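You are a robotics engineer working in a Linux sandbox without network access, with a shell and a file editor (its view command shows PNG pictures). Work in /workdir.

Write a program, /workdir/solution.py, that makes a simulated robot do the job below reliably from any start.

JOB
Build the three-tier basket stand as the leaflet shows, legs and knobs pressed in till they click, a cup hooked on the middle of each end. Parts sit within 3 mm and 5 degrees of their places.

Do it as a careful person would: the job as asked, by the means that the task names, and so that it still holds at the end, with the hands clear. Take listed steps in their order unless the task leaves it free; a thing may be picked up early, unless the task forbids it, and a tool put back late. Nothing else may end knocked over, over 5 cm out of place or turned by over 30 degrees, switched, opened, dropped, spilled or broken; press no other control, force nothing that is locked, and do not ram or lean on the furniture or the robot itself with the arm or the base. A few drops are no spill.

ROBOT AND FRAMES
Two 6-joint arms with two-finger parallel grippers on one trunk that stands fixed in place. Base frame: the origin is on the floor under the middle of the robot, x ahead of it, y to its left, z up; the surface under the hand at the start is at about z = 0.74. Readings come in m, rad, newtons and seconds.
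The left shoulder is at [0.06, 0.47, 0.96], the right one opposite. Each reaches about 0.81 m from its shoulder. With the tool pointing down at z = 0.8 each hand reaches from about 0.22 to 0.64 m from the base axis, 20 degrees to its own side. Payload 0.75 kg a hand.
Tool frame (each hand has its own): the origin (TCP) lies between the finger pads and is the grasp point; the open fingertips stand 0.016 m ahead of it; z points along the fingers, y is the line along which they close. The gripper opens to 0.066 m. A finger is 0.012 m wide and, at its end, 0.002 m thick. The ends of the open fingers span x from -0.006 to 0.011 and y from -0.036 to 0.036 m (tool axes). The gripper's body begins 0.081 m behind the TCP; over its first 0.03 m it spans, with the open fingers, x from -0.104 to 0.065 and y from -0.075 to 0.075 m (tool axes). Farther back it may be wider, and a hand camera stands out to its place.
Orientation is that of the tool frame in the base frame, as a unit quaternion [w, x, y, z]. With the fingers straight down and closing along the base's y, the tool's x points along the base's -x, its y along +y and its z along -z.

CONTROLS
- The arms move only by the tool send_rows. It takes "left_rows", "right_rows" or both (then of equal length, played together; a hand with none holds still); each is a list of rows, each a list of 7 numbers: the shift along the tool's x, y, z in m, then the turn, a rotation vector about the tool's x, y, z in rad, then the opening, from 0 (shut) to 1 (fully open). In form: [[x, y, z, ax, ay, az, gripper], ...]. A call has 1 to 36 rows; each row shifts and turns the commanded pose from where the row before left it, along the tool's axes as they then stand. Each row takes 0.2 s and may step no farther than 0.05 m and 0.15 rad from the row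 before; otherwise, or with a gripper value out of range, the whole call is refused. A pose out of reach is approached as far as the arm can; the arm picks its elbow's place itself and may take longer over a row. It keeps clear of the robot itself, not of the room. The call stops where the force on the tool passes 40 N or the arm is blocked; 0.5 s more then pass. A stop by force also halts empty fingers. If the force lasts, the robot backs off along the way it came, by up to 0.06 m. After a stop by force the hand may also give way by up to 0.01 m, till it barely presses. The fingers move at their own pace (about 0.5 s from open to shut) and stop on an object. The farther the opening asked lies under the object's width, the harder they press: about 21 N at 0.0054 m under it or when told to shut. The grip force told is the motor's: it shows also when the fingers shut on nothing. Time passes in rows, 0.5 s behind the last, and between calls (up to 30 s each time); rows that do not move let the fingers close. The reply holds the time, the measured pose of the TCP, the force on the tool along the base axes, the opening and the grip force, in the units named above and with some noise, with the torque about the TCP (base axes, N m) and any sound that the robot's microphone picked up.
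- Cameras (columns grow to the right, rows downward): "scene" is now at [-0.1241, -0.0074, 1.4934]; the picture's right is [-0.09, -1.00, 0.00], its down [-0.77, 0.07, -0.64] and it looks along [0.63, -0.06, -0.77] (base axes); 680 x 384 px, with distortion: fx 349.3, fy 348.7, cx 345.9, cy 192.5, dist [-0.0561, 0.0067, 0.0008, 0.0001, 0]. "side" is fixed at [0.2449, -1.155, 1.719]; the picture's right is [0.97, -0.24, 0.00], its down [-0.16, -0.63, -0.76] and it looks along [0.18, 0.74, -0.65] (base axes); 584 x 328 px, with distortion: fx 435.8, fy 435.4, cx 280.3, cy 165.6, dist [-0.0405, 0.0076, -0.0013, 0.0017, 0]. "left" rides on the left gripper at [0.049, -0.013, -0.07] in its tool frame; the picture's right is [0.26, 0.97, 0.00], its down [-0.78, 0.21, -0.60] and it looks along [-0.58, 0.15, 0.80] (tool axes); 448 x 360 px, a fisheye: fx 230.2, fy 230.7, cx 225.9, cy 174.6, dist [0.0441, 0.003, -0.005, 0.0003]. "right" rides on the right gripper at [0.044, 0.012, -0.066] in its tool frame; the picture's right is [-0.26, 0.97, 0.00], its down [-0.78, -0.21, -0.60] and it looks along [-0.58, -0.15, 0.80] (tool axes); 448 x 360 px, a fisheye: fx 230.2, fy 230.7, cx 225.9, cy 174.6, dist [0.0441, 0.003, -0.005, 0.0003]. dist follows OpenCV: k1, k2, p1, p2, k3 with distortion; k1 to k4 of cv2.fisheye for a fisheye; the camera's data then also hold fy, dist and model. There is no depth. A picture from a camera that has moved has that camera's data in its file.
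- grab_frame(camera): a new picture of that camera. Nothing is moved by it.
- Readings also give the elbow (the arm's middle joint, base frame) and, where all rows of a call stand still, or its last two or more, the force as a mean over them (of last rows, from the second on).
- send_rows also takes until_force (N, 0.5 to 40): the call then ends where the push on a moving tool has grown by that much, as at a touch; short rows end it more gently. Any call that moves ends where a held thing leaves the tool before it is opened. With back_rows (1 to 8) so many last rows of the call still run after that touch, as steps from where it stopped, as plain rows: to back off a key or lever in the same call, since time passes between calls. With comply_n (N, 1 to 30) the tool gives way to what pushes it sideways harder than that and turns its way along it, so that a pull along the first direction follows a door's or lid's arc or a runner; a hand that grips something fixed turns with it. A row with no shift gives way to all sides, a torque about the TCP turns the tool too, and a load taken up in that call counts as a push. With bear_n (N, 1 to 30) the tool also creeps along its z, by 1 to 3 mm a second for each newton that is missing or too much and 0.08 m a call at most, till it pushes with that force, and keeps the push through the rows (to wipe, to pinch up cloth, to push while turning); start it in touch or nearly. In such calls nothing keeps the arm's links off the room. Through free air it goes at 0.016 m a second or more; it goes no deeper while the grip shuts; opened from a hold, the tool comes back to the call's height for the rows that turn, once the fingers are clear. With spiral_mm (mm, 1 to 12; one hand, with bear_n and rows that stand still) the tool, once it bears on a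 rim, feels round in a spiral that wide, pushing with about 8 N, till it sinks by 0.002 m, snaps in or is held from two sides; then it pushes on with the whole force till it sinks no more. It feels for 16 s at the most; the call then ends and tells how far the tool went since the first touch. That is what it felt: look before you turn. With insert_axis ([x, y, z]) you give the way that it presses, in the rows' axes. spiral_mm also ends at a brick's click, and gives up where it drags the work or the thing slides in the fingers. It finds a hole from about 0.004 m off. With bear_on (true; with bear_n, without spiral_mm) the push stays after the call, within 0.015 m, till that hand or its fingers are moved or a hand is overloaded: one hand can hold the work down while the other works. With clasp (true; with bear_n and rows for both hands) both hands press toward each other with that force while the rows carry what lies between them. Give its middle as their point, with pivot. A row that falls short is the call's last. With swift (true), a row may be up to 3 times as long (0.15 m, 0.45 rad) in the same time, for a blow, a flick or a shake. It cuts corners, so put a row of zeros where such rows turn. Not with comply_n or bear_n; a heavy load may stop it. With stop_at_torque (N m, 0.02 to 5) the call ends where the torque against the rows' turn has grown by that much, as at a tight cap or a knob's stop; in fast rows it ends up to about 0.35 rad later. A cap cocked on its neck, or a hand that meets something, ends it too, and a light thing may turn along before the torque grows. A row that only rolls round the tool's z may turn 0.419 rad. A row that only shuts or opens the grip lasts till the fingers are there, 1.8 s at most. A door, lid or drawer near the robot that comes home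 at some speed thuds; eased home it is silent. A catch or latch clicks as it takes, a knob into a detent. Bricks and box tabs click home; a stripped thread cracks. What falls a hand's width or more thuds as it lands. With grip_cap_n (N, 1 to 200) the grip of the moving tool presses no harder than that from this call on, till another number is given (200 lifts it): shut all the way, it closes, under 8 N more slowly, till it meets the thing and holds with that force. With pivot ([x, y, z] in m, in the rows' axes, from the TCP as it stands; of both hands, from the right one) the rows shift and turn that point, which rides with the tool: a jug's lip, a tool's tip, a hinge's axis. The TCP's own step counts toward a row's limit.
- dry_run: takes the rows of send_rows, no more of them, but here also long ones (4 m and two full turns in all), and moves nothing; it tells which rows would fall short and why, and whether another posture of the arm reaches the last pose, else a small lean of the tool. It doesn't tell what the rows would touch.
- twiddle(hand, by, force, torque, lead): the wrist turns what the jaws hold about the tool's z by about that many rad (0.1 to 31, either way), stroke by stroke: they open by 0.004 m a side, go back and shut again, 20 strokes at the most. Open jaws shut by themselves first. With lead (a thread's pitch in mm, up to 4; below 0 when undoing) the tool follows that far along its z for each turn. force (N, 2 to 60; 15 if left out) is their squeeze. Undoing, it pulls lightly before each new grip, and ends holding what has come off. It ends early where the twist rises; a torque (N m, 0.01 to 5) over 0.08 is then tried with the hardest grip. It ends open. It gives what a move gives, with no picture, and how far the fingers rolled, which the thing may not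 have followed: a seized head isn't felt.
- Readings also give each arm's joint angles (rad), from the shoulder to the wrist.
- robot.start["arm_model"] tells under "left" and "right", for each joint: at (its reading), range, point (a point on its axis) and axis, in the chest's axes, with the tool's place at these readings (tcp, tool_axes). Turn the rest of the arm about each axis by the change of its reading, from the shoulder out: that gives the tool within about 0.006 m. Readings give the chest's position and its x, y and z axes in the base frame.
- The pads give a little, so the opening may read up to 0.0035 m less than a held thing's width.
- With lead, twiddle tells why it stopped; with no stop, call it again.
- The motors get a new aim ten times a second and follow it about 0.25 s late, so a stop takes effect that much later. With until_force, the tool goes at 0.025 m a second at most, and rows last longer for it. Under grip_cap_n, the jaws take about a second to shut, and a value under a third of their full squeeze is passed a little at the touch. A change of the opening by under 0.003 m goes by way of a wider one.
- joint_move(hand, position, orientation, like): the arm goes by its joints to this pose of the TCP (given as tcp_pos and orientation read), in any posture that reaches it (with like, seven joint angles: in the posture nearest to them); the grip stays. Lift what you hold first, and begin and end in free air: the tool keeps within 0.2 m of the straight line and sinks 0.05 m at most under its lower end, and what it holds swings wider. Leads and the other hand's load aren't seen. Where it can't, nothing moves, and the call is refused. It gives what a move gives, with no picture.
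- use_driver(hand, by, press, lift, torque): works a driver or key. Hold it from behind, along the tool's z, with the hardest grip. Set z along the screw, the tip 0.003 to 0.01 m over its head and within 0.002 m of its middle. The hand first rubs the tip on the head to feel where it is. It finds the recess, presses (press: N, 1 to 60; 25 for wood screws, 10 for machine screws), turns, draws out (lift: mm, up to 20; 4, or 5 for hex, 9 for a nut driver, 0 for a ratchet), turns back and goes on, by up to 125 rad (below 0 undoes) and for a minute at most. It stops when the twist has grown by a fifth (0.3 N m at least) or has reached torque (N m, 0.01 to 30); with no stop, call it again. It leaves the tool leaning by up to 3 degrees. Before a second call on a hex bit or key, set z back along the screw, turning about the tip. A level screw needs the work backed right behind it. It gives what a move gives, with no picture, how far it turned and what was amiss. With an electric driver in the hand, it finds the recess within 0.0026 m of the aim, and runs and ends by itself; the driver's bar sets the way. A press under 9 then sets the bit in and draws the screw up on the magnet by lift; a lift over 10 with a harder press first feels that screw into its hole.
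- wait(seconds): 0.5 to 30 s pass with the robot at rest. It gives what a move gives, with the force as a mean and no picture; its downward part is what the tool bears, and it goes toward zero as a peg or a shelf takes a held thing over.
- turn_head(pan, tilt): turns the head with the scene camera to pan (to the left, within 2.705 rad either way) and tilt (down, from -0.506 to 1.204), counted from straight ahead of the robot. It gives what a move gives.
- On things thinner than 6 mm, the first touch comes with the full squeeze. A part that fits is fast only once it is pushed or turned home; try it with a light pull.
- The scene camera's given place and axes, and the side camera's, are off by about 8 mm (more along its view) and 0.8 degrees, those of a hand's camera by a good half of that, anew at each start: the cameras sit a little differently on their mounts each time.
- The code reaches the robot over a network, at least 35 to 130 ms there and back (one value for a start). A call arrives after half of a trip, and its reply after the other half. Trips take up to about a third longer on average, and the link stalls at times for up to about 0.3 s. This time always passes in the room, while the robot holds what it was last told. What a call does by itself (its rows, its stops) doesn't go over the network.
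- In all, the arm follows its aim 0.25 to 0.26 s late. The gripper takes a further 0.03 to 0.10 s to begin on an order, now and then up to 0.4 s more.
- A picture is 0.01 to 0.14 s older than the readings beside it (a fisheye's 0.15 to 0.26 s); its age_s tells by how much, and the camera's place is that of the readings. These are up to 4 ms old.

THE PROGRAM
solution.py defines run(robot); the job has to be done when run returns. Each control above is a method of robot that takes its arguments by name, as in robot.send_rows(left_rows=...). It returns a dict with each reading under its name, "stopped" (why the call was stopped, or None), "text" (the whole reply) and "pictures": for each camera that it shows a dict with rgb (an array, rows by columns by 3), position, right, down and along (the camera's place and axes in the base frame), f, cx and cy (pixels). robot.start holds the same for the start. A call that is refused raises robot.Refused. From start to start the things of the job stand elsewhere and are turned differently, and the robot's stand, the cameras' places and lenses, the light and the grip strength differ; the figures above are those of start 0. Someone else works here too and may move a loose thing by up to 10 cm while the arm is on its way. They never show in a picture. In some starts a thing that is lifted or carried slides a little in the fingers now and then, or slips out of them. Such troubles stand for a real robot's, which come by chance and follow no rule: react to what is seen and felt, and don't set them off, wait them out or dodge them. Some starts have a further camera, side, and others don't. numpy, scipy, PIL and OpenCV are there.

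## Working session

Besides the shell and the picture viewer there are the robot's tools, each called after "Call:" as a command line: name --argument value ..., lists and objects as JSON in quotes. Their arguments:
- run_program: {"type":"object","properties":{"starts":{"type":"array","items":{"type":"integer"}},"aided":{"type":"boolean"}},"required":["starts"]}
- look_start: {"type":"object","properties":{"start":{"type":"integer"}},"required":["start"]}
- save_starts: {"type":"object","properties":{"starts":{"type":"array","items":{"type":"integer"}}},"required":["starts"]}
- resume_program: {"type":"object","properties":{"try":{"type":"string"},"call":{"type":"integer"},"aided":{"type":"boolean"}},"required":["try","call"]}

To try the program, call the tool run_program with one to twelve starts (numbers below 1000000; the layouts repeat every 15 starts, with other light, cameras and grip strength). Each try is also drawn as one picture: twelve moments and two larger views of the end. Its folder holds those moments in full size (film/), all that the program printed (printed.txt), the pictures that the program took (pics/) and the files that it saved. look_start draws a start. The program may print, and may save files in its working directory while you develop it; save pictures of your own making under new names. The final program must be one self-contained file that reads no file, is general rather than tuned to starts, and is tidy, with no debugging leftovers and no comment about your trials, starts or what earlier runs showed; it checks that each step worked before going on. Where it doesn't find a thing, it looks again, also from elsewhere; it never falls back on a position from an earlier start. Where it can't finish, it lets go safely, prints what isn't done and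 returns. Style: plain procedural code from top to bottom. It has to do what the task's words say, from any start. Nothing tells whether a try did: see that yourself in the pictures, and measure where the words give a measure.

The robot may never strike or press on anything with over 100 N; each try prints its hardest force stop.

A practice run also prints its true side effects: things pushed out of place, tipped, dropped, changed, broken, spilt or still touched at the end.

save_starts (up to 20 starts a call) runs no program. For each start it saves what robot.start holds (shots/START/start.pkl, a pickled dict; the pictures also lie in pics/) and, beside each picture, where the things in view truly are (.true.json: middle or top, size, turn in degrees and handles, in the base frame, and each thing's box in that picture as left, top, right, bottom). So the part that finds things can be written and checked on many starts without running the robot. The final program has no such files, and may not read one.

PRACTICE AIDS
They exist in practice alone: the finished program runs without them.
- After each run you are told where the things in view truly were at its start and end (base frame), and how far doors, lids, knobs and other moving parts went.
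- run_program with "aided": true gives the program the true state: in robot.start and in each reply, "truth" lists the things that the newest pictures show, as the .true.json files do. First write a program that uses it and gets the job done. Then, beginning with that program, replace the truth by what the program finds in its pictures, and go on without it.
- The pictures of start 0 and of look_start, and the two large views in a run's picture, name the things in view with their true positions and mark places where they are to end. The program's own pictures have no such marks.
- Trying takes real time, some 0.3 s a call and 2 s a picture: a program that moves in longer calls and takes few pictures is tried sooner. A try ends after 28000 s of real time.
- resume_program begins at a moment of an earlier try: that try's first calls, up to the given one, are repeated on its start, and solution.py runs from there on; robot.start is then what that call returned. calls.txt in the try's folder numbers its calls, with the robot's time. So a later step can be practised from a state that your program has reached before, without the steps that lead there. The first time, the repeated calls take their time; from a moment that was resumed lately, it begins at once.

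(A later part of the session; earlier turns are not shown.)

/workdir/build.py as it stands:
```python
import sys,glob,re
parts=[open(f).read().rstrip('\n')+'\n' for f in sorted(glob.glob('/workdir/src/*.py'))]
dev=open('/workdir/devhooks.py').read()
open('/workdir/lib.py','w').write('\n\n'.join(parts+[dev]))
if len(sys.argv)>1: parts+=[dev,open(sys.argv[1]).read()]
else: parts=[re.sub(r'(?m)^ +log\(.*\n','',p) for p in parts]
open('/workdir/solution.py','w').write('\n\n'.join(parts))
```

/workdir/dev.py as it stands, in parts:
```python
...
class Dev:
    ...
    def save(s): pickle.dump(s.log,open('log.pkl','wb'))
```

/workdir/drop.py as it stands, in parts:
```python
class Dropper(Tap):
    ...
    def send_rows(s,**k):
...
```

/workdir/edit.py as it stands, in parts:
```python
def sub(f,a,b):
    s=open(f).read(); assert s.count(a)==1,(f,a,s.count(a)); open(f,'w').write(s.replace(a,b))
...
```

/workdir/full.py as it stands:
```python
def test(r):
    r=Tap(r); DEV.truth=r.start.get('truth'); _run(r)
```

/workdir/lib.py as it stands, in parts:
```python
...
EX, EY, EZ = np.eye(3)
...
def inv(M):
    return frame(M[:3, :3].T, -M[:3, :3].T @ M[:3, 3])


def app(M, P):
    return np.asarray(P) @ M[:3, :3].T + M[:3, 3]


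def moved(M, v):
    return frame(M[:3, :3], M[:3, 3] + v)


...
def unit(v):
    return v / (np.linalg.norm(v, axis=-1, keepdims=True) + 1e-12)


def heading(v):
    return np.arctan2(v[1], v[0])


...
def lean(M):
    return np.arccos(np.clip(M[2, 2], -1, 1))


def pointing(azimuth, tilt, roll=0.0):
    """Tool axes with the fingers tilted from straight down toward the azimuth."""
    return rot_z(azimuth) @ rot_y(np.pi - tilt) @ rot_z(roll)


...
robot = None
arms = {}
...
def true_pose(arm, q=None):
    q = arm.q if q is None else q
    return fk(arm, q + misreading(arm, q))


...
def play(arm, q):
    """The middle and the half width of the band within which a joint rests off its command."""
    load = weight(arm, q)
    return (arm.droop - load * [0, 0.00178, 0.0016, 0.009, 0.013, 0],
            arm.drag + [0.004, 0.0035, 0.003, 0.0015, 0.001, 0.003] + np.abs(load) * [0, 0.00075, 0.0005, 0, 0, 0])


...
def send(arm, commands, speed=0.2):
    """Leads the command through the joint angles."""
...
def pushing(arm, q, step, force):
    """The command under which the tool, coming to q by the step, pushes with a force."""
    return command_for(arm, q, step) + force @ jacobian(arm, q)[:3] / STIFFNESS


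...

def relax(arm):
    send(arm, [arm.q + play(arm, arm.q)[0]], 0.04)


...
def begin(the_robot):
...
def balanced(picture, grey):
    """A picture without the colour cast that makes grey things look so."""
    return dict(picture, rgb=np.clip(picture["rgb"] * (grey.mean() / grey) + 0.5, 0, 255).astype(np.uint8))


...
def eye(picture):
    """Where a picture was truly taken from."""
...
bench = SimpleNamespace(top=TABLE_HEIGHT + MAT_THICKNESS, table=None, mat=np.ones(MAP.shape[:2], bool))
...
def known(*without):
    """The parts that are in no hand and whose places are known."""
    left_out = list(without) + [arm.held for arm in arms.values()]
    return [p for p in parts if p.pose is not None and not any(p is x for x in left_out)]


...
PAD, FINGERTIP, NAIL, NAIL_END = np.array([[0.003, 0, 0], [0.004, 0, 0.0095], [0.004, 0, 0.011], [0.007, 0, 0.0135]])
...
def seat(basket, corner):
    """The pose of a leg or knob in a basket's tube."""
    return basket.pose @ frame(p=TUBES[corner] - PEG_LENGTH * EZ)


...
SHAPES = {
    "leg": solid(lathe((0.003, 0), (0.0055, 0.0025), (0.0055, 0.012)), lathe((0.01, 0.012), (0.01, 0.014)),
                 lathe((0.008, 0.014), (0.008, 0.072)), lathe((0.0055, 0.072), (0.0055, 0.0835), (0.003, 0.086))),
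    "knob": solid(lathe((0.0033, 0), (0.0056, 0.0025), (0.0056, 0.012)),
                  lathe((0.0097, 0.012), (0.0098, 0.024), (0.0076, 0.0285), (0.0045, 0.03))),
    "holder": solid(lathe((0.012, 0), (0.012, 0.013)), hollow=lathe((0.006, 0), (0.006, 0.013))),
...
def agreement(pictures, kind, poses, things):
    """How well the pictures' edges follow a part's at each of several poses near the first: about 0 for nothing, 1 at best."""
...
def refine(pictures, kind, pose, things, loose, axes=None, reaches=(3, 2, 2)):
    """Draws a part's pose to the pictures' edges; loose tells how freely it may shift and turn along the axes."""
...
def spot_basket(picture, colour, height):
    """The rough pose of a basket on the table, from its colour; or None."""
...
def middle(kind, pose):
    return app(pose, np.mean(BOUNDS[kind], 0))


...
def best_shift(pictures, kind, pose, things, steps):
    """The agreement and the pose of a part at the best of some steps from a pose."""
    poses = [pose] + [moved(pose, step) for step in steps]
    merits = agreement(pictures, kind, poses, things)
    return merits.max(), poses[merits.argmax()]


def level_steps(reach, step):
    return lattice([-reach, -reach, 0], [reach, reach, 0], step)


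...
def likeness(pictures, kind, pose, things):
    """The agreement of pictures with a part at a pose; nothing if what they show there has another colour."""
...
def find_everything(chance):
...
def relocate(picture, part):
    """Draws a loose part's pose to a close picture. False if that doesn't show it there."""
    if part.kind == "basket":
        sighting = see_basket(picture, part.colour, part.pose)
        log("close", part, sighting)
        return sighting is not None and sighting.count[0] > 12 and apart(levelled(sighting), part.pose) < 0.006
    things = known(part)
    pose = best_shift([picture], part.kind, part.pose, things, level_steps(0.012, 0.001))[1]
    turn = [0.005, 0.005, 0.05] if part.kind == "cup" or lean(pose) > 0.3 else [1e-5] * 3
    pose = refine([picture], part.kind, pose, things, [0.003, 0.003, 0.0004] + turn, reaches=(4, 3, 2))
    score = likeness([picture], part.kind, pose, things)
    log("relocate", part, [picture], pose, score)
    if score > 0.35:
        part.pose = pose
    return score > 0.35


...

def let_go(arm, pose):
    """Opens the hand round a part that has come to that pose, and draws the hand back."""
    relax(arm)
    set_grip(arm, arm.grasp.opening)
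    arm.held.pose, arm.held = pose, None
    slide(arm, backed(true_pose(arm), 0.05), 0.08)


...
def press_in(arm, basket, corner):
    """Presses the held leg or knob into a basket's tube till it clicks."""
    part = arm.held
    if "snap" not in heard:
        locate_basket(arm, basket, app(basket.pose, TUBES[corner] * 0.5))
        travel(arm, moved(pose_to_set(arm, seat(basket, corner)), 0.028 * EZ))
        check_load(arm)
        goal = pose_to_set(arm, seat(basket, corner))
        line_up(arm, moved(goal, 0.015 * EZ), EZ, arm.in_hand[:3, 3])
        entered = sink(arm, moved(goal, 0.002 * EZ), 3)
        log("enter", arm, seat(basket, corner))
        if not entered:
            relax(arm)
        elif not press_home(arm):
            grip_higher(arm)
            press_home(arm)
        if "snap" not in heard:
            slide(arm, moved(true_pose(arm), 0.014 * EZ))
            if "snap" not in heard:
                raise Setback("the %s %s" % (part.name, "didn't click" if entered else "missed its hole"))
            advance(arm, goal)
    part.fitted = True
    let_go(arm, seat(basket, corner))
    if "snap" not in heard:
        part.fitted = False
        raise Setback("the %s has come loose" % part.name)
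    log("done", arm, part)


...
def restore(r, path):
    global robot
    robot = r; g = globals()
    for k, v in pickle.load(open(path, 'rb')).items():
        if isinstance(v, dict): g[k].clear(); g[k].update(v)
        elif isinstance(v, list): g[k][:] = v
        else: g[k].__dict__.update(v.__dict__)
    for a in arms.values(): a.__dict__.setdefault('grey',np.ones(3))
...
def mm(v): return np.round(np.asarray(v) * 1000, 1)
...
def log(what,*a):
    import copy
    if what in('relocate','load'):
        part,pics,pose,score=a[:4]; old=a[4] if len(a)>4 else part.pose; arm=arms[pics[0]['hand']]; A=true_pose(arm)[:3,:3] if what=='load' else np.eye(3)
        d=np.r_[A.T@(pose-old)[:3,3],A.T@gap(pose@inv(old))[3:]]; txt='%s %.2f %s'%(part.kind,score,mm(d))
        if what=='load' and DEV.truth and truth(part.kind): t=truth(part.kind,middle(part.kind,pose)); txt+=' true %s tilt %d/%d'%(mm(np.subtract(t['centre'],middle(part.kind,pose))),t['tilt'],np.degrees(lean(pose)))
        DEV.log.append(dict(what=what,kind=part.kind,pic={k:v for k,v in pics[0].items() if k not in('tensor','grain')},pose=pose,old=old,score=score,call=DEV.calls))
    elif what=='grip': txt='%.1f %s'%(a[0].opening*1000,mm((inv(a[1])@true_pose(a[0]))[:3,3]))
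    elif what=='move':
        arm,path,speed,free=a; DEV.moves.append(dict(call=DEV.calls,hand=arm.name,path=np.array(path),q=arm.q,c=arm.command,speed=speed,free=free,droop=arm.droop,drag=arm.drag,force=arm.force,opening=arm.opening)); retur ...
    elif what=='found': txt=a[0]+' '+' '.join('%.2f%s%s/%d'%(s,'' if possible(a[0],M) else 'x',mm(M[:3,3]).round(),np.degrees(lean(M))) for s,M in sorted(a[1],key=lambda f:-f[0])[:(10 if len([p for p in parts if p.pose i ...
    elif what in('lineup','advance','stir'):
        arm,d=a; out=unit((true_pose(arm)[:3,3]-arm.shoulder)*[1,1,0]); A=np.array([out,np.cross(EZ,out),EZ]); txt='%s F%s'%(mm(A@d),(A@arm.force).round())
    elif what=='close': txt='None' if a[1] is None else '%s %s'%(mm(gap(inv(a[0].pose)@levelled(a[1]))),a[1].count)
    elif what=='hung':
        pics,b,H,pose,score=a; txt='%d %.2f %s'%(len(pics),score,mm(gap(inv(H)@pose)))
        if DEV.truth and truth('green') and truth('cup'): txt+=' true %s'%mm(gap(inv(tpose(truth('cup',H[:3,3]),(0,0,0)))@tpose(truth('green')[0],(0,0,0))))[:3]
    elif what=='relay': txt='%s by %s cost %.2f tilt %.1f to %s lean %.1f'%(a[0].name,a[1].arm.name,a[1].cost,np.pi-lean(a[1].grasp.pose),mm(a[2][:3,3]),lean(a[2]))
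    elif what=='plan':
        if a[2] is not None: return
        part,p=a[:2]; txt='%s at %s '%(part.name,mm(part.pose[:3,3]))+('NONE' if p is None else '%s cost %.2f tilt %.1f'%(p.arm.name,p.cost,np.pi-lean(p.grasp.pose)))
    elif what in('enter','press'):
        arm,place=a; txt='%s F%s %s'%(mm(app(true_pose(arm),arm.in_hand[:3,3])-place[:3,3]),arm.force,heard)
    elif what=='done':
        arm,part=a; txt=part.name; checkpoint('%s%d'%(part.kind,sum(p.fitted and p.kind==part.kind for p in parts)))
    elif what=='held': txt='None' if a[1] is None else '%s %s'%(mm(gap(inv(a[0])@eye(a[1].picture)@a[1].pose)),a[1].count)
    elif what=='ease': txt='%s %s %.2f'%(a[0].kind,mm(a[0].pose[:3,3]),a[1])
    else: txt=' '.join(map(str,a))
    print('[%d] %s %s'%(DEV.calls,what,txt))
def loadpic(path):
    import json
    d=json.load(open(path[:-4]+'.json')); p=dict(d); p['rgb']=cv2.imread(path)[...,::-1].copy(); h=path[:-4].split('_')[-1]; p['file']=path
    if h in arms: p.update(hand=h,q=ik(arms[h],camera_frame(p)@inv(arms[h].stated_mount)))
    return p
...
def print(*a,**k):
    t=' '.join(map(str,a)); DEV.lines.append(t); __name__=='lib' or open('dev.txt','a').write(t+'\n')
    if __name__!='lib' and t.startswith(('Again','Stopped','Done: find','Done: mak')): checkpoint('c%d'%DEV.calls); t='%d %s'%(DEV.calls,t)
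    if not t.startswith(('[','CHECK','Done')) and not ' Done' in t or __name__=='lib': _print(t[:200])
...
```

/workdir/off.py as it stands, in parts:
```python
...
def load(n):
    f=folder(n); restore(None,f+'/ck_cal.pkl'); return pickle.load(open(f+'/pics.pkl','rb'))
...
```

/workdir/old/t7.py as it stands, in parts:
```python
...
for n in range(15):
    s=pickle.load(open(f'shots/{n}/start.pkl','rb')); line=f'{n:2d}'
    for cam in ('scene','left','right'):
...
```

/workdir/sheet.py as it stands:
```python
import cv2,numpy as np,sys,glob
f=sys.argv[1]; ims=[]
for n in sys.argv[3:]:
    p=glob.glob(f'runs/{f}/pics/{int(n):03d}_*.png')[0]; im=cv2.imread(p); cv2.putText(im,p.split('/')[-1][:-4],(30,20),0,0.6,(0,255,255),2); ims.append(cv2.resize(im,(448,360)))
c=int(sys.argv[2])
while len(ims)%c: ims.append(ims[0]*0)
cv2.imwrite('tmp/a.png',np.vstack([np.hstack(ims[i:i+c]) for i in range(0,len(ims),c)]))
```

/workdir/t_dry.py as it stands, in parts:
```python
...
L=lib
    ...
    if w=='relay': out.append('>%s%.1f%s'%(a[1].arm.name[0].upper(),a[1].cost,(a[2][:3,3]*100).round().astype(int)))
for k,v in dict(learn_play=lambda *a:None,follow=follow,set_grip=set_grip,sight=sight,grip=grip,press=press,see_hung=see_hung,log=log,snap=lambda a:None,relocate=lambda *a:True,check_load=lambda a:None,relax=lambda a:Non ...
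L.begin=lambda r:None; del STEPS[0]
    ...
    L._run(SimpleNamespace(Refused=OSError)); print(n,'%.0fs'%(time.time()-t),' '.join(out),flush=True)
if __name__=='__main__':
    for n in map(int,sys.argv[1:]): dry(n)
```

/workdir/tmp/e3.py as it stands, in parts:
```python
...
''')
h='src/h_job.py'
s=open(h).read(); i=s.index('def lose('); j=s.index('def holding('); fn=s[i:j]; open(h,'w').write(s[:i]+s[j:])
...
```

```bash
cd /workdir && cat > t8.py <<'EOF'
import glob,sys,json
f='runs/'+sys.argv[1]
calls=[l.split() for l in open(f+'/calls.txt') if l[0].isdigit()]
g=[c for c in calls if c[3]=='grab_frame']; P=sorted(p for p in glob.glob(f+'/pics/*.png') if not p.split('/')[-1].startswith('000'))
print(len(g),len(P))
name={c[0]:p.split('/')[-1][:-4] for c,p in zip(g[::-1],P[::-1])}
a,b=map(int,sys.argv[2:4]); t0=float(calls[a-2][1])
for c in calls[a-1:b]: print(c[0],'%.1f'%(float(c[1])-t0),name.get(c[0],c[3][:4]),end=' | '); t0=float(c[1])
EOF
cp t8.py callmap.py; python3 callmap.py 058_start116 372 402; echo; python3 callmap.py 058_start114 120 162; echo; grep -v -E 'CHECK' runs/055_start96/dev.txt | grep -B16 -A2 'pop' | cut -c1-130;  grep -v -E 'CHECK' runs/050_start60/dev.txt | grep -B9 -A2 'pop' | cut -c1-130
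```

```text
129 129
372 1.4 send | 373 5.6 send | 374 0.0 416_left | 375 1.3 send | 376 0.9 send | 377 1.2 send | 378 1.2 send | 379 1.0 send | 380 1.1 send | 381 1.4 send | 382 1.0 send | 383 1.3 send | 384 2.2 send | 385 1.4 send | 386 4.9 send | 387 0.1 429_left | 388 2.3 send | 389 0.1 431_left | 390 3.5 send | 391 0.0 434_left | 392 5.1 send | 393 0.1 436_left | 394 6.4 send | 395 0.1 438_left | 396 2.7 send | 397 0.0 440_left | 398 4.2 send | 399 0.0 442_left | 400 7.0 send | 401 0.0 444_left | 402 3.3 send | 
62 62
120 3.7 send | 121 0.0 145_right | 122 3.7 send | 123 0.1 147_right | 124 18.0 send | 125 0.1 150_right | 126 3.3 send | 127 0.0 152_right | 128 5.6 send | 129 0.0 154_right | 130 7.2 send | 131 0.1 157_right | 132 6.7 send | 133 0.1 159_right | 134 2.7 send | 135 0.0 161_right | 136 2.7 send | 137 0.1 163_right | 138 3.7 send | 139 0.1 166_right | 140 2.9 send | 141 0.1 168_right | 142 2.6 send | 143 0.1 170_right | 144 3.5 send | 145 0.0 172_right | 146 2.7 send | 147 0.0 174_right | 148 2.7 send | 149 0.1 176_right | 150 3.0 send | 151 0.1 179_right | 152 3.3 send | 153 0.0 181_right | 154 3.3 send | 155 0.1 183_right | 156 2.3 send | 157 0.1 185_right | 158 26.5 send | 159 0.1 188_right | 160 4.4 send | 161 0.0 190_right | 162 5.6 send | 
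[461] advance [-0.4  0.5  0.1] F[-3. -1.  1.]
[462] advance [0.  0.3 0.6] F[-3. -0.  2.]
[463] advance [-0.1  0.6  0.2] F[-3.  0.  1.]
[464] grip 18.2 [0.1 0.9 0.8]
[466] load knob 0.49 [-1.1  0.  -2.1  0.   0.2 -0.1]
[470] load knob 0.46 [-1.9 -0.  -0.3  0.   0.2 -0.1]
[471] lineup [0.7 0.3 0.3] F[0. 1. 1.]
[472] lineup [-0.1  0.8 -0.4] F[ 6.  2. -0.]
[473] advance [-0.2 -0.2  0.1] F[-0. -1.  2.]
[474] advance [-0.3 -0.1  0.5] F[0. 0. 1.]
[475] advance [ 0.2 -0.6  1.7] F[-2. -1.  2.]
[476] advance [ 0.7 -0.3 -0.1] F[ 1. -0.  1.]
[477] advance [ 0.  -0.1  1.3] F[4. 1. 1.]
[477] enter [-0.1 -0.1  3.3] F[ 3.  -2.9  1.2] set()
[478] send_rows HEARD snap STOPPED None
[478] press [ 0.1  0.4 -1.8] F[-0.7 -2.3  8.1] {'snap'}
[479] send_rows HEARD pop STOPPED None
Again, since the knob has come loose.
[481] plan knob at [397.8  30.  960.5] right cost 0.70 tilt 0.6
[425] advance [-0.1  0.4  0.3] F[ 2. -0.  3.]
[425] enter [0.2 0.4 2.3] F[ 1.1 -1.7  2.7] set()
[426] press [-0.1  1.  -1.4] F[ 0.3 -0.1  4. ] set()
[427] press [ 0.2  1.6 -1.6] F[0.7 2.  6.6] set()
[428] press [ 0.3  1.8 -1.8] F[ 1.6 -1.6 10.3] set()
[432] regrip 0.0182
[433] press [ 0.  -0.1 -1. ] F[ 3.5 -2.5  5.7] set()
[434] send_rows HEARD snap STOPPED None
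[434] press [ 0.1 -0.  -1.4] F[ 3.1 -1.6  8.6] {'snap'}
[435] send_rows HEARD pop STOPPED None
Again, since the knob has come loose.
[437] plan knob at [555.7 -18.2 962. ] left cost 1.18 tilt 0.9
```

```bash
cd /workdir && python3 callmap.py 058_start114 70 121; ls runs/058_start114/pics | grep png | sed -n 30,48p | tr '\n' ' '; python3 sheet.py 058_start114 4 $(ls runs/058_start114/pics | grep png | awk -F_ '$1>105 && $1<146{print $1}' | tail -8)
```

```text
62 62
70 0.1 086_right | 71 3.4 send | 72 31.4 send | 73 3.7 send | 74 0.1 091_right | 75 2.0 send | 76 1.0 send | 77 1.2 send | 78 1.1 send | 79 1.2 send | 80 1.2 send | 81 1.4 send | 82 2.4 send | 83 0.0 101_right | 84 4.2 send | 85 0.1 104_right | 86 2.6 send | 87 0.1 106_right | 88 2.1 send | 89 1.0 send | 90 1.2 send | 91 1.2 send | 92 1.0 send | 93 0.9 send | 94 1.2 send | 95 2.0 send | 96 2.0 send | 97 1.3 send | 98 2.2 send | 99 3.4 send | 100 0.0 121_right | 101 1.4 send | 102 1.0 send | 103 1.2 send | 104 1.2 send | 105 1.2 send | 106 1.9 send | 107 1.4 send | 108 2.6 send | 109 0.1 131_right | 110 3.6 send | 111 0.0 133_right | 112 3.3 send | 113 0.0 136_right | 114 2.7 send | 115 1.6 send | 116 3.2 send | 117 0.1 140_right | 118 2.7 send | 119 0.1 142_right | 120 3.7 send | 121 0.0 145_right | 073_right.png 075_right.png 078_right.png 081_right.png 083_right.png 086_right.png 091_right.png 101_right.png 104_right.png 106_right.png 121_right.png 131_right.png 133_right.png 136_right.png 140_right.png 142_right.png 145_right.png 147_right.png 150_right.png 
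```

View /workdir/tmp/a.png

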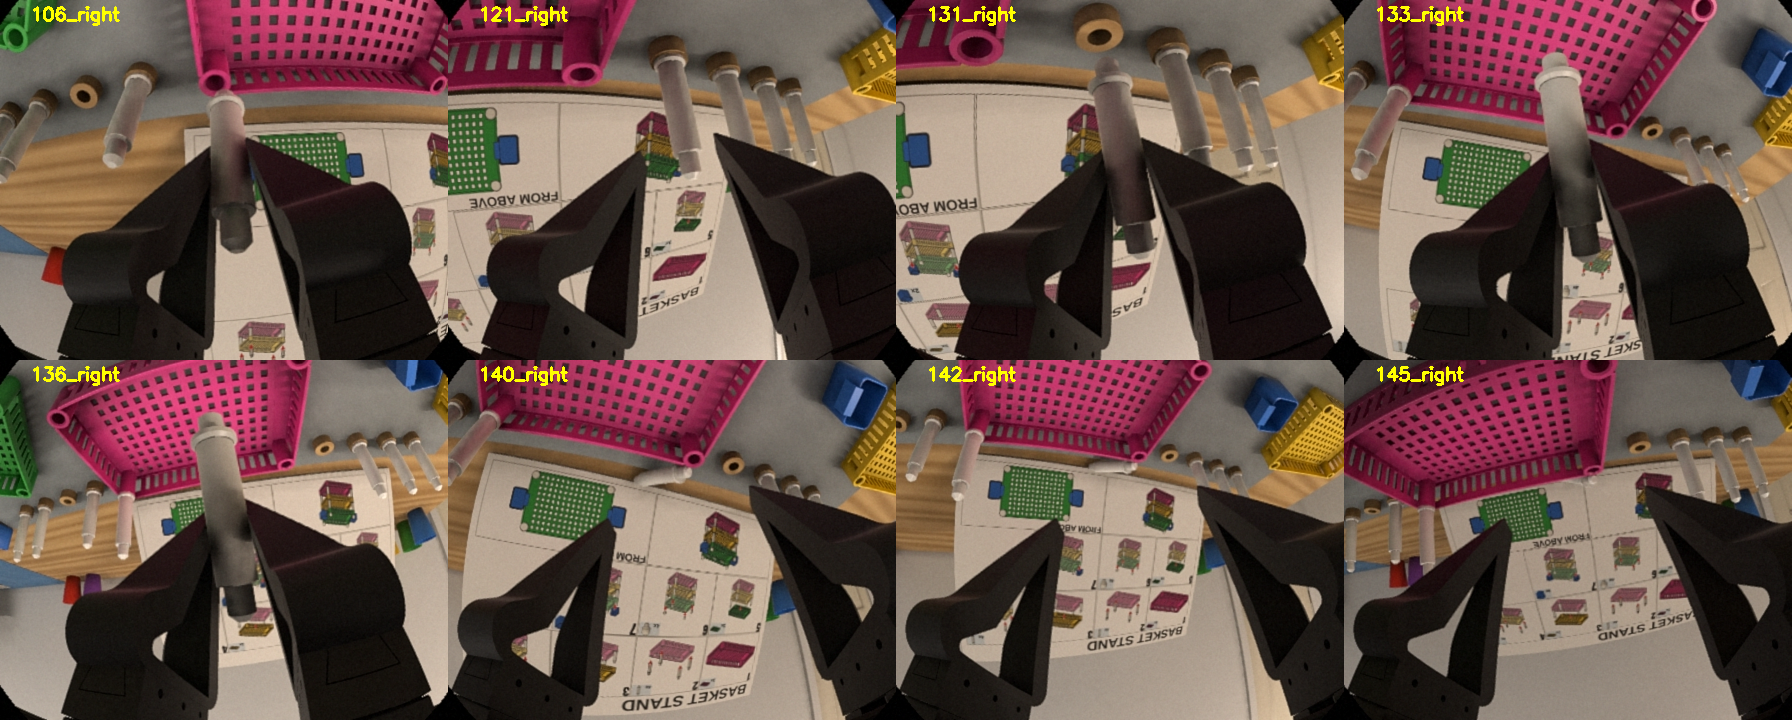

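```bash
cd /workdir && cat > solution.py <<'EOF'
import numpy as np
def show(tag,r):
    print(tag,r.get('left_tcp_pos'),r.get('left_orientation'),r.get('left_opening'),r.get('left_force'),r.get('heard'),[(t['centre'],t['tilt']) for t in r.get('truth',[]) if 'knob' in t['name'] and t['centre'][1]>0])
def run(robot):
    show('start',robot.start)
    show('pic',robot.grab_frame(camera='left'))
    r=robot.send_rows(left_rows=[[0.0]*6+[0.0]]*3); show('shut',r)
    show('pic',robot.grab_frame(camera='left'))
    for k in range(3):
        robot.wait(seconds=0.7); show('later',robot.grab_frame(camera='scene'))
EOF
```

```text
(no output)
```

Call:
resume_program --try "058_start116" --call 380 --aided true

```text
start 116: the program ran to its end; ended at 607 s after 9 calls; force stops 0; side effects: none; picture: runs/059_start116/film.png
truly, at the start (base frame, m): yellow tier basket middle [0.41, 0.145, 0.766], turned -90.0 degrees; green tier basket middle [0.403, -0.34, 0.766], turned 97.0 degrees; hook-on cup middle [0.541, -0.474, 0.771], turned 38.0 degrees; hook-on cup middle [0.524, 0.29, 0.768], turned -17.0 degrees; push-in leg middle [0.565, 0.035, 0.793], turned -90.0 degrees; push-in leg middle [0.565, 0.082, 0.793], turned -90.0 degrees; push-in leg middle [0.565, 0.129, 0.793], turned -90.0 degrees; push-in leg middle [0.565, 0.176, 0.793], turned -90.0 degrees; push-in leg middle [0.565, -0.255, 0.793], turned -90.0 degrees; push-in leg middle [0.565, -0.302, 0.793], turned -90.0 degrees; push-in leg middle [0.565, -0.349, 0.793], turned -90.0 degrees; push-in leg middle [0.565, -0.396, 0.793], turned -90.0 degrees; corner knob middle [0.287, 0.069, 0.755], turned 90.0 degrees; corner knob middle [0.526, -0.326, 0.764], turned -80.0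 degrees; corner knob middle [0.301, 0.102, 0.755], turned 169.0 degrees; corner knob middle [0.317, -0.156, 0.764], turned -178.0 degrees
truly, at the end (base frame, m): yellow tier basket middle [0.502, -0.111, 0.862], turned -90.0 degrees; green tier basket middle [0.502, -0.111, 0.957], turned -90.0 degrees; hook-on cup middle [0.542, -0.474, 0.771], turned 38.0 degrees; hook-on cup middle [0.524, 0.29, 0.768], turned -17.0 degrees; push-in leg middle [0.562, -0.02, 0.815], turned -120.0 degrees; push-in leg middle [0.441, -0.021, 0.815], turned -81.0 degrees; push-in leg middle [0.562, -0.02, 0.91], turned -145.0 degrees; push-in leg middle [0.441, -0.021, 0.91], turned -128.0 degrees; push-in leg middle [0.563, -0.201, 0.815], turned -9.0 degrees; push-in leg middle [0.442, -0.202, 0.815], turned -129.0 degrees; push-in leg middle [0.442, -0.202, 0.91], turned -39.0 degrees; push-in leg middle [0.563, -0.201, 0.91], turned -119.0 degrees; corner knob middle [0.283, 0.066, 0.755], turned 164.0 degrees; corner knob middle [0.526, -0.326, 0.764], turned -80.0 degrees; corner knob middle [0.117, 0.107, 0.061], turned 140.0 degrees; corner knob middle [0.317, -0.156, 0.764], turned -178.0 degrees
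start [0.3121, 0.1136, 0.7735] [0.138, 0.844, 0.316, -0.411] 0.0374 [1.4, -0.4, 0.8] None [([0.287, 0.069, 0.755], 0), ([0.301, 0.102, 0.755], 0)]
pic None None None None None [([0.287, 0.069, 0.755], 0), ([0.301, 0.102, 0.755], 0)]
shut [0.3118, 0.1136, 0.7734] [0.138, 0.843, 0.317, -0.411] 0.0 [-0.4, 0.3, 0.0] thud [([0.283, 0.066, 0.755], 0), ([0.117, 0.107, 0.061], 0)]
pic None None None None None [([0.283, 0.066, 0.755], 0), ([0.117, 0.107, 0.061], 0)]
later None None None None None [([0.283, 0.066, 0.755], 0), ([0.117, 0.107, 0.061], 0)]
later None None None None None [([0.283, 0.066, 0.755], 0), ([0.117, 0.107, 0.061], 0)]
later None None None None None [([0.283, 0.066, 0.755], 0), ([0.117, 0.107, 0.061], 0)]
```

```bash
cd /workdir && python3 build.py; ls runs/059_start116/pics; python3 - <<'EOF'
import cv2,glob,numpy as np
P=['runs/058_start116/pics/416_left.png']+sorted(glob.glob('runs/059_start116/pics/*_left.png'))[-2:]
print(P)
cv2.imwrite('tmp/a.png',np.hstack([cv2.resize(cv2.imread(p)[40:240,130:330],None,fx=3,fy=3,interpolation=cv2.INTER_CUBIC) for p in P]))
EOF
```

```text
425_left.json
425_left.png
427_left.json
427_left.png
429_scene.json
429_scene.png
431_scene.json
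431_scene.png
433_scene.json
433_scene.png
['runs/058_start116/pics/416_left.png', 'runs/059_start116/pics/425_left.png', 'runs/059_start116/pics/427_left.png']
```

View /workdir/tmp/a.png

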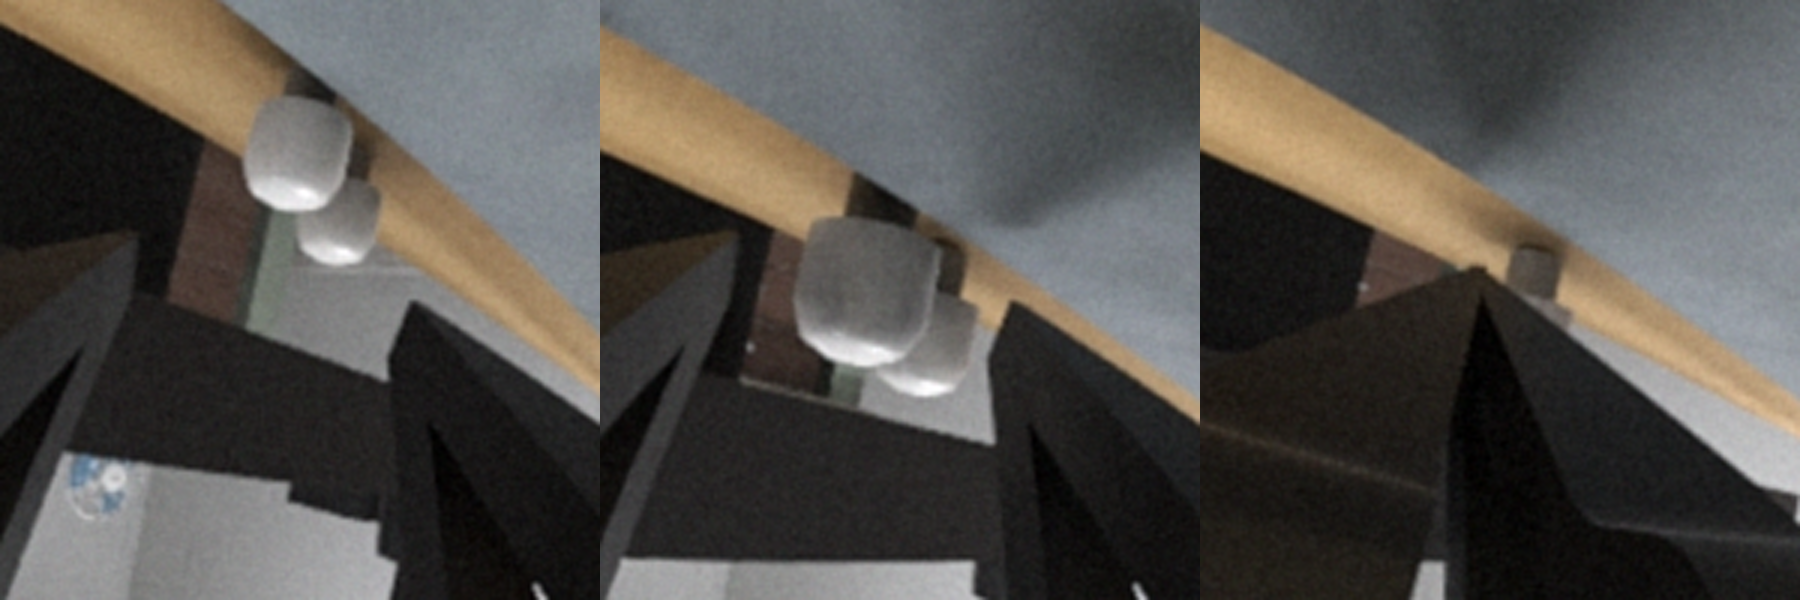

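```bash
cd /workdir; python3 build.py full.py >/dev/null; cat > t_reloc.py <<'EOF'
from off import *
import sys
rows=[]
def free_fit(pic,kind,pose,loose,span=0.012):
    ray=unit(middle(kind,pose)-eye(pic)[:3,3])
    c=[refine([pic],kind,moved(pose,d*ray),[],[loose]*3+[1e-5]*3,reaches=(3,2,2)) for d in (-.006,0,.006)]
    s=[agreement([pic],kind,[p],[])[0] for p in c]
    return c[int(np.argmax(s))]
for f in sorted(glob.glob('runs/05[0356]_start*')):
    ck=sorted(glob.glob(f+'/ck_leg1.pkl'))
    if not ck or not os.path.exists(f+'/log.pkl'): continue
    restore(None,ck[0]); L=pickle.load(open(f+'/log.pkl','rb'))
    for a,b in zip(L,L[1:]):
        if a['what']=='relocate' and b['what']=='load' and a['kind']==b['kind']==sys.argv[1] and lean(a['pose'])<.1 and b['call']-a['call']<16 and a['pose'][2,3]<.8:
            k=a['kind']; p=a['pic']; ray=unit(middle(k,a['pose'])-eye(p)[:3,3]); q=b['pic']
            inhand=(free_fit(q,k,b['pose'],.006)-b['old'])[:3,3]
            size=(free_fit(p,k,a['pose'],.006)-a['pose'])[:3,3]
            rows.append([np.degrees(np.arcsin(-ray[2])),1000*inhand@ray,1000*size@ray,1000*(a['old']-a['pose'])[:3,3]@ray,1000*(b['pose']-b['old'])[:3,3]@ray])
R=np.array(rows); np.save('tmp/reloc_%s.npy'%sys.argv[1],R)
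for lo,hi in ((0,32),(32,45),(45,90)):
    r=R[(R[:,0]>lo)&(R[:,0]<=hi)]
    if len(r)>2:
        print(lo,hi,len(r))
        for name,e in (('old',r[:,1]),('size',r[:,1]-r[:,2]),('survey',r[:,1]-r[:,3]),('mix',r[:,1]-(r[:,2]+r[:,3])/2),('logged load',r[:,4])): print('   %s %.2f sd %.2f range %.1f %.1f'%(name,e.mean(),e.std(),e.min(),e.max()))
EOF
python3 t_reloc.py knob > tmp/k.txt & python3 t_reloc.py leg > tmp/l.txt; wait; cat tmp/k.txt tmp/l.txt
```

```text
0 32 63
   old -0.79 sd 1.64 range -3.4 6.6
   size 0.31 sd 1.30 range -3.2 4.4
   survey -1.81 sd 1.33 range -4.5 2.2
   mix -0.75 sd 1.00 range -2.6 2.4
   logged load -0.21 sd 0.91 range -2.3 2.7
32 45 30
   old -0.57 sd 1.57 range -4.9 3.4
   size 0.38 sd 1.52 range -4.9 3.3
   survey -1.30 sd 1.59 range -6.9 2.0
   mix -0.46 sd 1.36 range -5.9 2.0
   logged load -0.21 sd 0.92 range -2.2 2.7
45 90 80
   old -0.44 sd 1.44 range -3.4 3.1
   size 0.38 sd 1.21 range -2.3 3.5
   survey -0.87 sd 1.33 range -3.7 2.4
   mix -0.25 sd 1.12 range -2.8 3.0
   logged load -0.32 sd 1.14 range -3.3 2.6
0 32 56
   old -0.72 sd 1.49 range -4.5 3.2
   size -2.15 sd 2.07 range -7.1 3.7
   survey -1.25 sd 1.70 range -4.2 5.0
   mix -1.70 sd 1.60 range -5.1 4.3
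   logged load -0.24 sd 1.04 range -2.4 3.1
32 45 96
   old -0.31 sd 1.75 range -6.3 10.9
   size -0.71 sd 1.78 range -5.6 11.1
   survey -0.49 sd 1.86 range -6.6 10.7
   mix -0.60 sd 1.74 range -6.1 10.9
   logged load 0.03 sd 1.22 range -1.5 9.1
45 90 221
   old -0.70 sd 1.23 range -5.5 1.8
   size -0.92 sd 1.23 range -6.2 1.4
   survey -0.63 sd 1.34 range -5.9 2.4
   mix -0.77 sd 1.17 range -5.7 1.5
   logged load -0.17 sd 0.83 range -2.9 2.1
```

```bash
cd /workdir && cat > t_reloc.py <<'EOF'
from off import *
import sys
rows=[]
def free_fit(pic,kind,pose,loose):
    ray=unit(middle(kind,pose)-eye(pic)[:3,3])
    c=[refine([pic],kind,moved(pose,d*ray),[],[loose]*3+[1e-5]*3,reaches=(3,2,2)) for d in (-.006,0,.006)]
    return c[int(np.argmax([agreement([pic],kind,[p],[])[0] for p in c]))]
def new(picture,kind,pose,loose):
    ray=middle(kind,pose)-eye(picture)[:3,3]
    across=level_steps(0.008,0.001)@pointing(heading(ray),np.pi-np.arccos(unit(ray)[2])).T
    pose=best_shift([picture],kind,pose,[],across)[1]
    turn = [0.005, 0.005, 0.05] if kind == "cup" or lean(pose) > 0.3 else [1e-5] * 3
    return refine([picture],kind,pose,[],[loose]*3+turn,reaches=(4,3,2))
LO=(.0007,.001,.0015,.003)
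for f in sorted(glob.glob('runs/05[02356]_start*')):
    ck=sorted(glob.glob(f+'/ck_leg1.pkl'))
    if not ck or not os.path.exists(f+'/log.pkl'): continue
    restore(None,ck[0]); L=pickle.load(open(f+'/log.pkl','rb'))
    for a,b in zip(L,L[1:]):
        if a['what']=='relocate' and a['kind'] in sys.argv[1:]:
            k=a['kind']; p=a['pic']; ray=unit(middle(k,a['pose'])-eye(p)[:3,3]); N=[new(p,k,a['old'],l) for l in LO]
            sc=likeness([p],k,N[1],[]); d=(N[1]-a['old'])[:3,3]; side=np.linalg.norm(np.cross(d,ray))*1000
            ok=b['what']=='load' and b['kind']==k and b['call']-a['call']<16
            if side>5 or sc<.45 or not ok: print(f[5:],a['call'],k,'lean %.1f'%lean(a['old']),'old %.2f'%a['score'],mm((a['pose']-a['old'])[:3,3]),'new %.2f'%sc,mm(d),'gripped' if ok else '')
            if ok and a['pose'][2,3]<.8:
                true=middle(k,free_fit(b['pic'],k,b['pose'],.006))-middle(k,b['old'])+middle(k,a['pose'])
                rows.append([list(SHAPES).index(k),lean(a['old']),np.degrees(np.arcsin(-ray[2])),sc-a['score']]+[1000*(true-middle(k,M))@ray for M in [a['pose']]+N])
R=np.array(rows)
for k in np.unique(R[:,0]):
  for name,m in (('flat',(R[:,2]<32)&(R[:,1]<.1)),('steep',(R[:,2]>=32)&(R[:,1]<.1)),('lying',R[:,1]>=.1)):
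    r=R[m&(R[:,0]==k)]
    if len(r)>2: print(list(SHAPES)[int(k)],name,len(r),'dscore %.3f'%r[:,3].mean(),' | '.join('%.1f±%.2f (%.1f %.1f)'%(e.mean(),e.std(),e.min(),e.max()) for e in r[:,4:].T))
EOF
python3 t_reloc.py knob cup > tmp/k.txt & python3 t_reloc.py leg > tmp/l.txt; wait; cat tmp/k.txt tmp/l.txt | cut -c1-190
```

```text
050_start54 571 cup lean 0.3 old 0.52 [-3.2  7.8 -0.5] new 0.54 [-2.5  5.5 -3.7] gripped
050_start60 439 knob lean 0.0 old 0.52 [ 1.7 -0.1  0.6] new 0.36 [0.7 1.3 1.3] gripped
052_start65 391 knob lean 0.0 old 0.20 [ 0.4 10.5 -0.2] new 0.22 [ 1.1  3.8 -5. ] 
052_start67 467 knob lean 0.0 old 0.33 [12.1 11.3 -0. ] new 0.27 [8.6 3.4 4.4] 
052_start67 484 knob lean 1.6 old 0.76 [-0.3 -0.2  0.1] new 0.76 [-0.2 -0.2  0.3] 
053_start79 499 cup lean 0.0 old 0.76 [ 2.9 -7.1  1.8] new 0.78 [ 1.6 -3.5  3.9] gripped
053_start79 535 cup lean 0.0 old 0.85 [-3.7  2.9  1.8] new 0.86 [-3.6  2.4  4. ] gripped
055_start89 386 knob lean 0.0 old 0.10 [ 7.5  0.1 -0. ] new 0.08 [ 1.  -4.6  1.2] 
055_start89 402 knob lean 1.5 old 0.51 [-5.   2.7  0.1] new 0.51 [-2.7  2.8 -0.7] 
055_start90 74 knob lean 0.0 old 0.56 [-0.9 -0.1  0.2] new 0.45 [-1.1 -0.1  0.4] gripped
055_start94 455 knob lean 0.0 old 0.13 [-11.5  -0.4  -0.1] new 0.16 [-4.5 -1.3 -5.1] 
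055_start94 470 knob lean 2.6 old 0.71 [ 0.4 -1.2  0.2] new 0.71 [ 0.5 -0.9  1. ] 
055_start94 507 knob lean 2.7 old 0.38 [1.7 1.1 0.1] new 0.38 [ 1.2  0.8 -0.5] 
056_start102 492 knob lean 3.1 old 0.71 [-0.5  0.   0.6] new 0.71 [-1.1 -0.2  2.3] 
056_start102 672 cup lean 0.0 old 0.83 [-0.2  1.4 -1.4] new 0.83 [ 0.1  1.7 -1.8] 
056_start103 587 cup lean 0.2 old 0.00 [ -8.  -12.1  -0.2] new 0.00 [-4.7  5.9 -2.2] 
056_start104 74 knob lean 0.0 old 0.61 [-0.9 -0.2  0.4] new 0.61 [-1.2 -0.2  0.9] 
056_start104 462 knob lean 1.6 old 0.68 [0.5 1.1 0.4] new 0.68 [0.5 1.  0.4] 
056_start104 588 knob lean 1.6 old 0.62 [-0.4 -0.   0.2] new 0.62 [-0.6 -0.1  0.5] 
056_start104 770 cup lean 3.1 old 0.67 [-0.7 -4.1  0.3] new 0.67 [-1.5 -3.4 -0.1] 
056_start105 498 knob lean 1.6 old 0.68 [ 1.7 -1.4  0.2] new 0.68 [ 1.3 -1.4  0.9] 
056_start99 526 knob lean 1.5 old 0.63 [-1.4  0.5  0. ] new 0.63 [-1.2  0.6 -0.3] 
knob flat 68 dscore 0.003 -0.7±1.74 (-3.4 6.6) | -1.2±1.18 (-3.2 3.2) | -0.9±1.10 (-2.6 3.4) | -0.4±1.09 (-2.6 3.6) | 0.1±1.24 (-2.8 3.8)
knob steep 119 dscore -0.003 -0.4±1.53 (-4.9 5.3) | -0.6±1.28 (-6.4 3.4) | -0.4±1.22 (-6.2 3.2) | -0.1±1.19 (-5.9 3.2) | 0.3±1.28 (-5.5 3.6)
knob lying 9 dscore 0.000 -0.5±1.18 (-3.1 1.2) | -0.7±1.23 (-3.3 1.1) | -0.6±1.18 (-3.1 1.0) | -0.6±1.10 (-2.8 0.9) | -0.5±0.99 (-2.3 0.8)
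cup flat 18 dscore 0.022 0.5±3.45 (-4.4 8.1) | 0.4±1.91 (-2.1 5.1) | 0.1±1.93 (-2.5 4.9) | -0.1±1.96 (-2.8 4.9) | -0.2±1.98 (-3.0 4.9)
cup steep 72 dscore -0.000 -0.4±1.37 (-2.8 3.2) | -0.5±1.08 (-2.6 2.6) | -0.6±1.10 (-2.7 2.7) | -0.6±1.14 (-2.7 2.9) | -0.7±1.19 (-2.6 3.1)
cup lying 26 dscore 0.004 0.2±1.54 (-1.7 4.4) | -0.0±1.15 (-1.5 3.9) | -0.1±1.19 (-1.8 3.8) | -0.2±1.28 (-2.3 3.8) | -0.2±1.37 (-2.7 3.8)
056_start101 193 leg lean 1.6 old 0.63 [-4.6 -1.3  0. ] new 0.63 [-3.1 -1.6 -1.3] 
056_start107 156 leg lean 0.0 old 0.73 [ 0.6  1.1 -0.7] new 0.74 [ 0.9  0.5 -1.5] 
056_start107 342 leg lean 1.8 old 0.74 [-0.4  0.4  1. ] new 0.75 [-0.7  0.6  2.1] 
056_start110 172 leg lean 1.6 old 0.73 [0.1 0.4 0.4] new 0.73 [-0.   0.3  0.6] 
056_start99 268 leg lean 0.0 old 0.56 [ 2.8 -1.9 -0.2] new 0.45 [ 2.  -0.4 -0.2] gripped
leg flat 59 dscore -0.044 -0.7±1.46 (-4.5 3.2) | -1.5±1.41 (-4.1 4.0) | -1.6±1.40 (-4.5 3.3) | -1.7±1.46 (-5.5 2.7) | -1.8±1.52 (-6.1 2.9)
leg steep 346 dscore -0.003 -0.6±1.37 (-6.3 8.5) | -0.7±1.29 (-6.0 8.4) | -0.7±1.28 (-5.8 8.5) | -0.8±1.29 (-5.7 8.6) | -0.8±1.32 (-6.0 8.6)
leg lying 3 dscore -0.003 -2.0±0.56 (-2.5 -1.2) | -1.6±0.68 (-2.2 -0.7) | -1.4±0.76 (-1.9 -0.3) | -1.2±0.79 (-1.9 -0.1) | -1.1±0.83 (-1.8 0.0)
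```

Call:
save_starts --starts '[116]'

```text
shots/116: start.pkl, pics/000_scene.true.json, pics/000_right.true.json, pics/000_left.true.json, pics/000_side.true.json
```

```bash
cd /workdir && cat > tmp/e4.py <<'EOF'
from edit import *
h='src/h_job.py'
sub(h,'''    things = known(part)
    pose = best_shift([picture], part.kind, part.pose, things, level_steps(0.012, 0.001))[1]
    turn = [0.005, 0.005, 0.05] if part.kind == "cup" or lean(pose) > 0.3 else [1e-5] * 3
    pose = refine([picture], part.kind, pose, things, [0.003, 0.003, 0.0004] + turn, reaches=(4, 3, 2))
''','''    things, ray = known(part), unit(middle(part.kind, part.pose) - eye(picture)[:3, 3])
    across = level_steps(0.008, 0.001) @ pointing(heading(ray), np.arccos(-ray[2])).T
    pose = best_shift([picture], part.kind, part.pose, things, across)[1]
    turn = [0.005, 0.005, 0.05] if part.kind == "cup" or lean(pose) > 0.3 else [1e-5] * 3
    pose = refine([picture], part.kind, pose, things, [0.0015] * 3 + turn, reaches=(4, 3, 2))
''')
sub(h,'''def let_go(arm, pose):
    """Opens the hand round a part that has come to that pose, and draws the hand back."""
    relax(arm)
''','''def let_go(arm, pose, force=0):
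    """Opens the hand round a part that has come to that pose, still bearing down with the force, and draws the hand back."""
    relax(arm, force)
''')
sub(h,'let_go(arm, seat(basket, corner))','let_go(arm, seat(basket, corner), 3)')
sub('src/b_arm.py','''def relax(arm):
    send(arm, [arm.q + play(arm, arm.q)[0]], 0.04)''','''def relax(arm, force=0):
    """Lets the hand stay where it is, bearing down with no more than the force."""
    send(arm, [pushing(arm, arm.q, np.zeros(6), -force * EZ)], 0.04)''')
EOF
PYTHONPATH=. python3 tmp/e4.py; python3 build.py full.py; sed -i 's/relax=lambda a:None/relax=lambda *a:None/' t_dry.py
cat > replay.py <<'EOF'
from off import *
import lib as L
def replay_survey(f,n):
    S=pickle.load(open(f'shots/{n}/start.pkl','rb')); L.reset_command=lambda a:None; begin(SimpleNamespace(start=S))
    P=sorted(p for p in glob.glob(f+'/pics/*.png') if not p.split('/')[-1].startswith('000'))
    def load(p):
        d=loadpic(p)
        if 'hand' in d: d['opening']=.066
        return d
    scenes=[load(p) for p in P if 'scene' in p]
    first={h:[p for p in P if h in p and int(p.split('/')[-1][:3])<89] for h in arms}
    L.park=lambda a:None; L.go_to=lambda a,M:True; L.varied_views=lambda *a:[]; L.tour=lambda a,c:list(first[a.name])
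    L.find_basket=lambda c,h:next((M for M in (spot_basket(s,c,h) for s in scenes) if M is not None),None)
    L.snap=lambda a:load(first[a.name].pop(0)); L.search=lambda *a:print('SEARCH')
    find_everything(None); return load
if __name__=='__main__':
    f='runs/058_start116'; load=replay_survey(f,116)
    k=min((p for p in parts if p.kind=='knob'),key=lambda p:np.linalg.norm(p.pose[:2,3]-[.301,.102])); print('survey',mm(k.pose[:3,3]),bench.top)
    for p in parts:
        if p.kind=='knob': print(mm(p.pose[:3,3]))
    pic=balanced(load(f+'/pics/416_left.png'),arms['left'].grey); pic['opening']=.0374; old=k.pose
    pose = best_shift([pic], 'knob', old, known(k), level_steps(0.012, 0.001))[1]
    pose = refine([pic], 'knob', pose, known(k), [0.003, 0.003, 0.0004] + [1e-5]*3, reaches=(4, 3, 2)); print('old',mm(pose[:3,3]))
    relocate(pic,k); print('new',mm(k.pose[:3,3]))
    p2=balanced(load('runs/059_start116/pics/425_left.png'),arms['left'].grey); p2['opening']=.0374
    both=refine([pic,p2],'knob',k.pose,known(k),[.006]*3+[1e-5]*3,reaches=(6,4,3,2)); print('both',mm(both[:3,3]),agreement([pic,p2],'knob',[both],known(k)))
    T=true_pose(arms['left'],p2['q']); print('in tool',mm(app(inv(T)@both,.0197*EZ)-FINGERTIP))
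EOF
python3 replay.py 2>&1 | cut -c1-250
```

```text
[0] found leg 0.75[ 566. -301.  754.]/0 0.72[564. 178. 756.]/0 0.71[ 566. -254.  753.]/0 0.69[ 566. -348.  753.]/0 0.67[ 568. -396.  751.]/0 0.66[565.  85. 754.]/0 0.65[565. 132. 755.]/0 0.58[566.  38
[0] found cup 0.81[ 545. -473.  751.]/2 0.79[528. 287. 750.]/11
[0] found knob 0.80[ 528. -325.  751.]/0 0.67[288.  72. 742.]/0 0.60[ 318. -154.  751.]/0 0.56[301. 106. 748.]/0 0.54[302. 105. 742.]/0 0.30[ 320. -150.  741.]/0 0.22x[640. 171. 745.]/0 0.22x[642. 171
survey [300.6 105.5 747.8] 0.7501689594187678
[300.6 105.5 747.8]
[ 318.4 -153.6  751.1]
[288.3  71.7 742.3]
[ 527.5 -325.2  751.4]
old [314.7 115.  747.5]
[0] relocate knob 0.57 [ 3.4 -0.5 -5.2  0.   0.  -0. ]
new [303.9 105.  742.6]
both [303.5 104.6 742.5] [0.6]
in tool [-1.6 -0.3 10.5]
```

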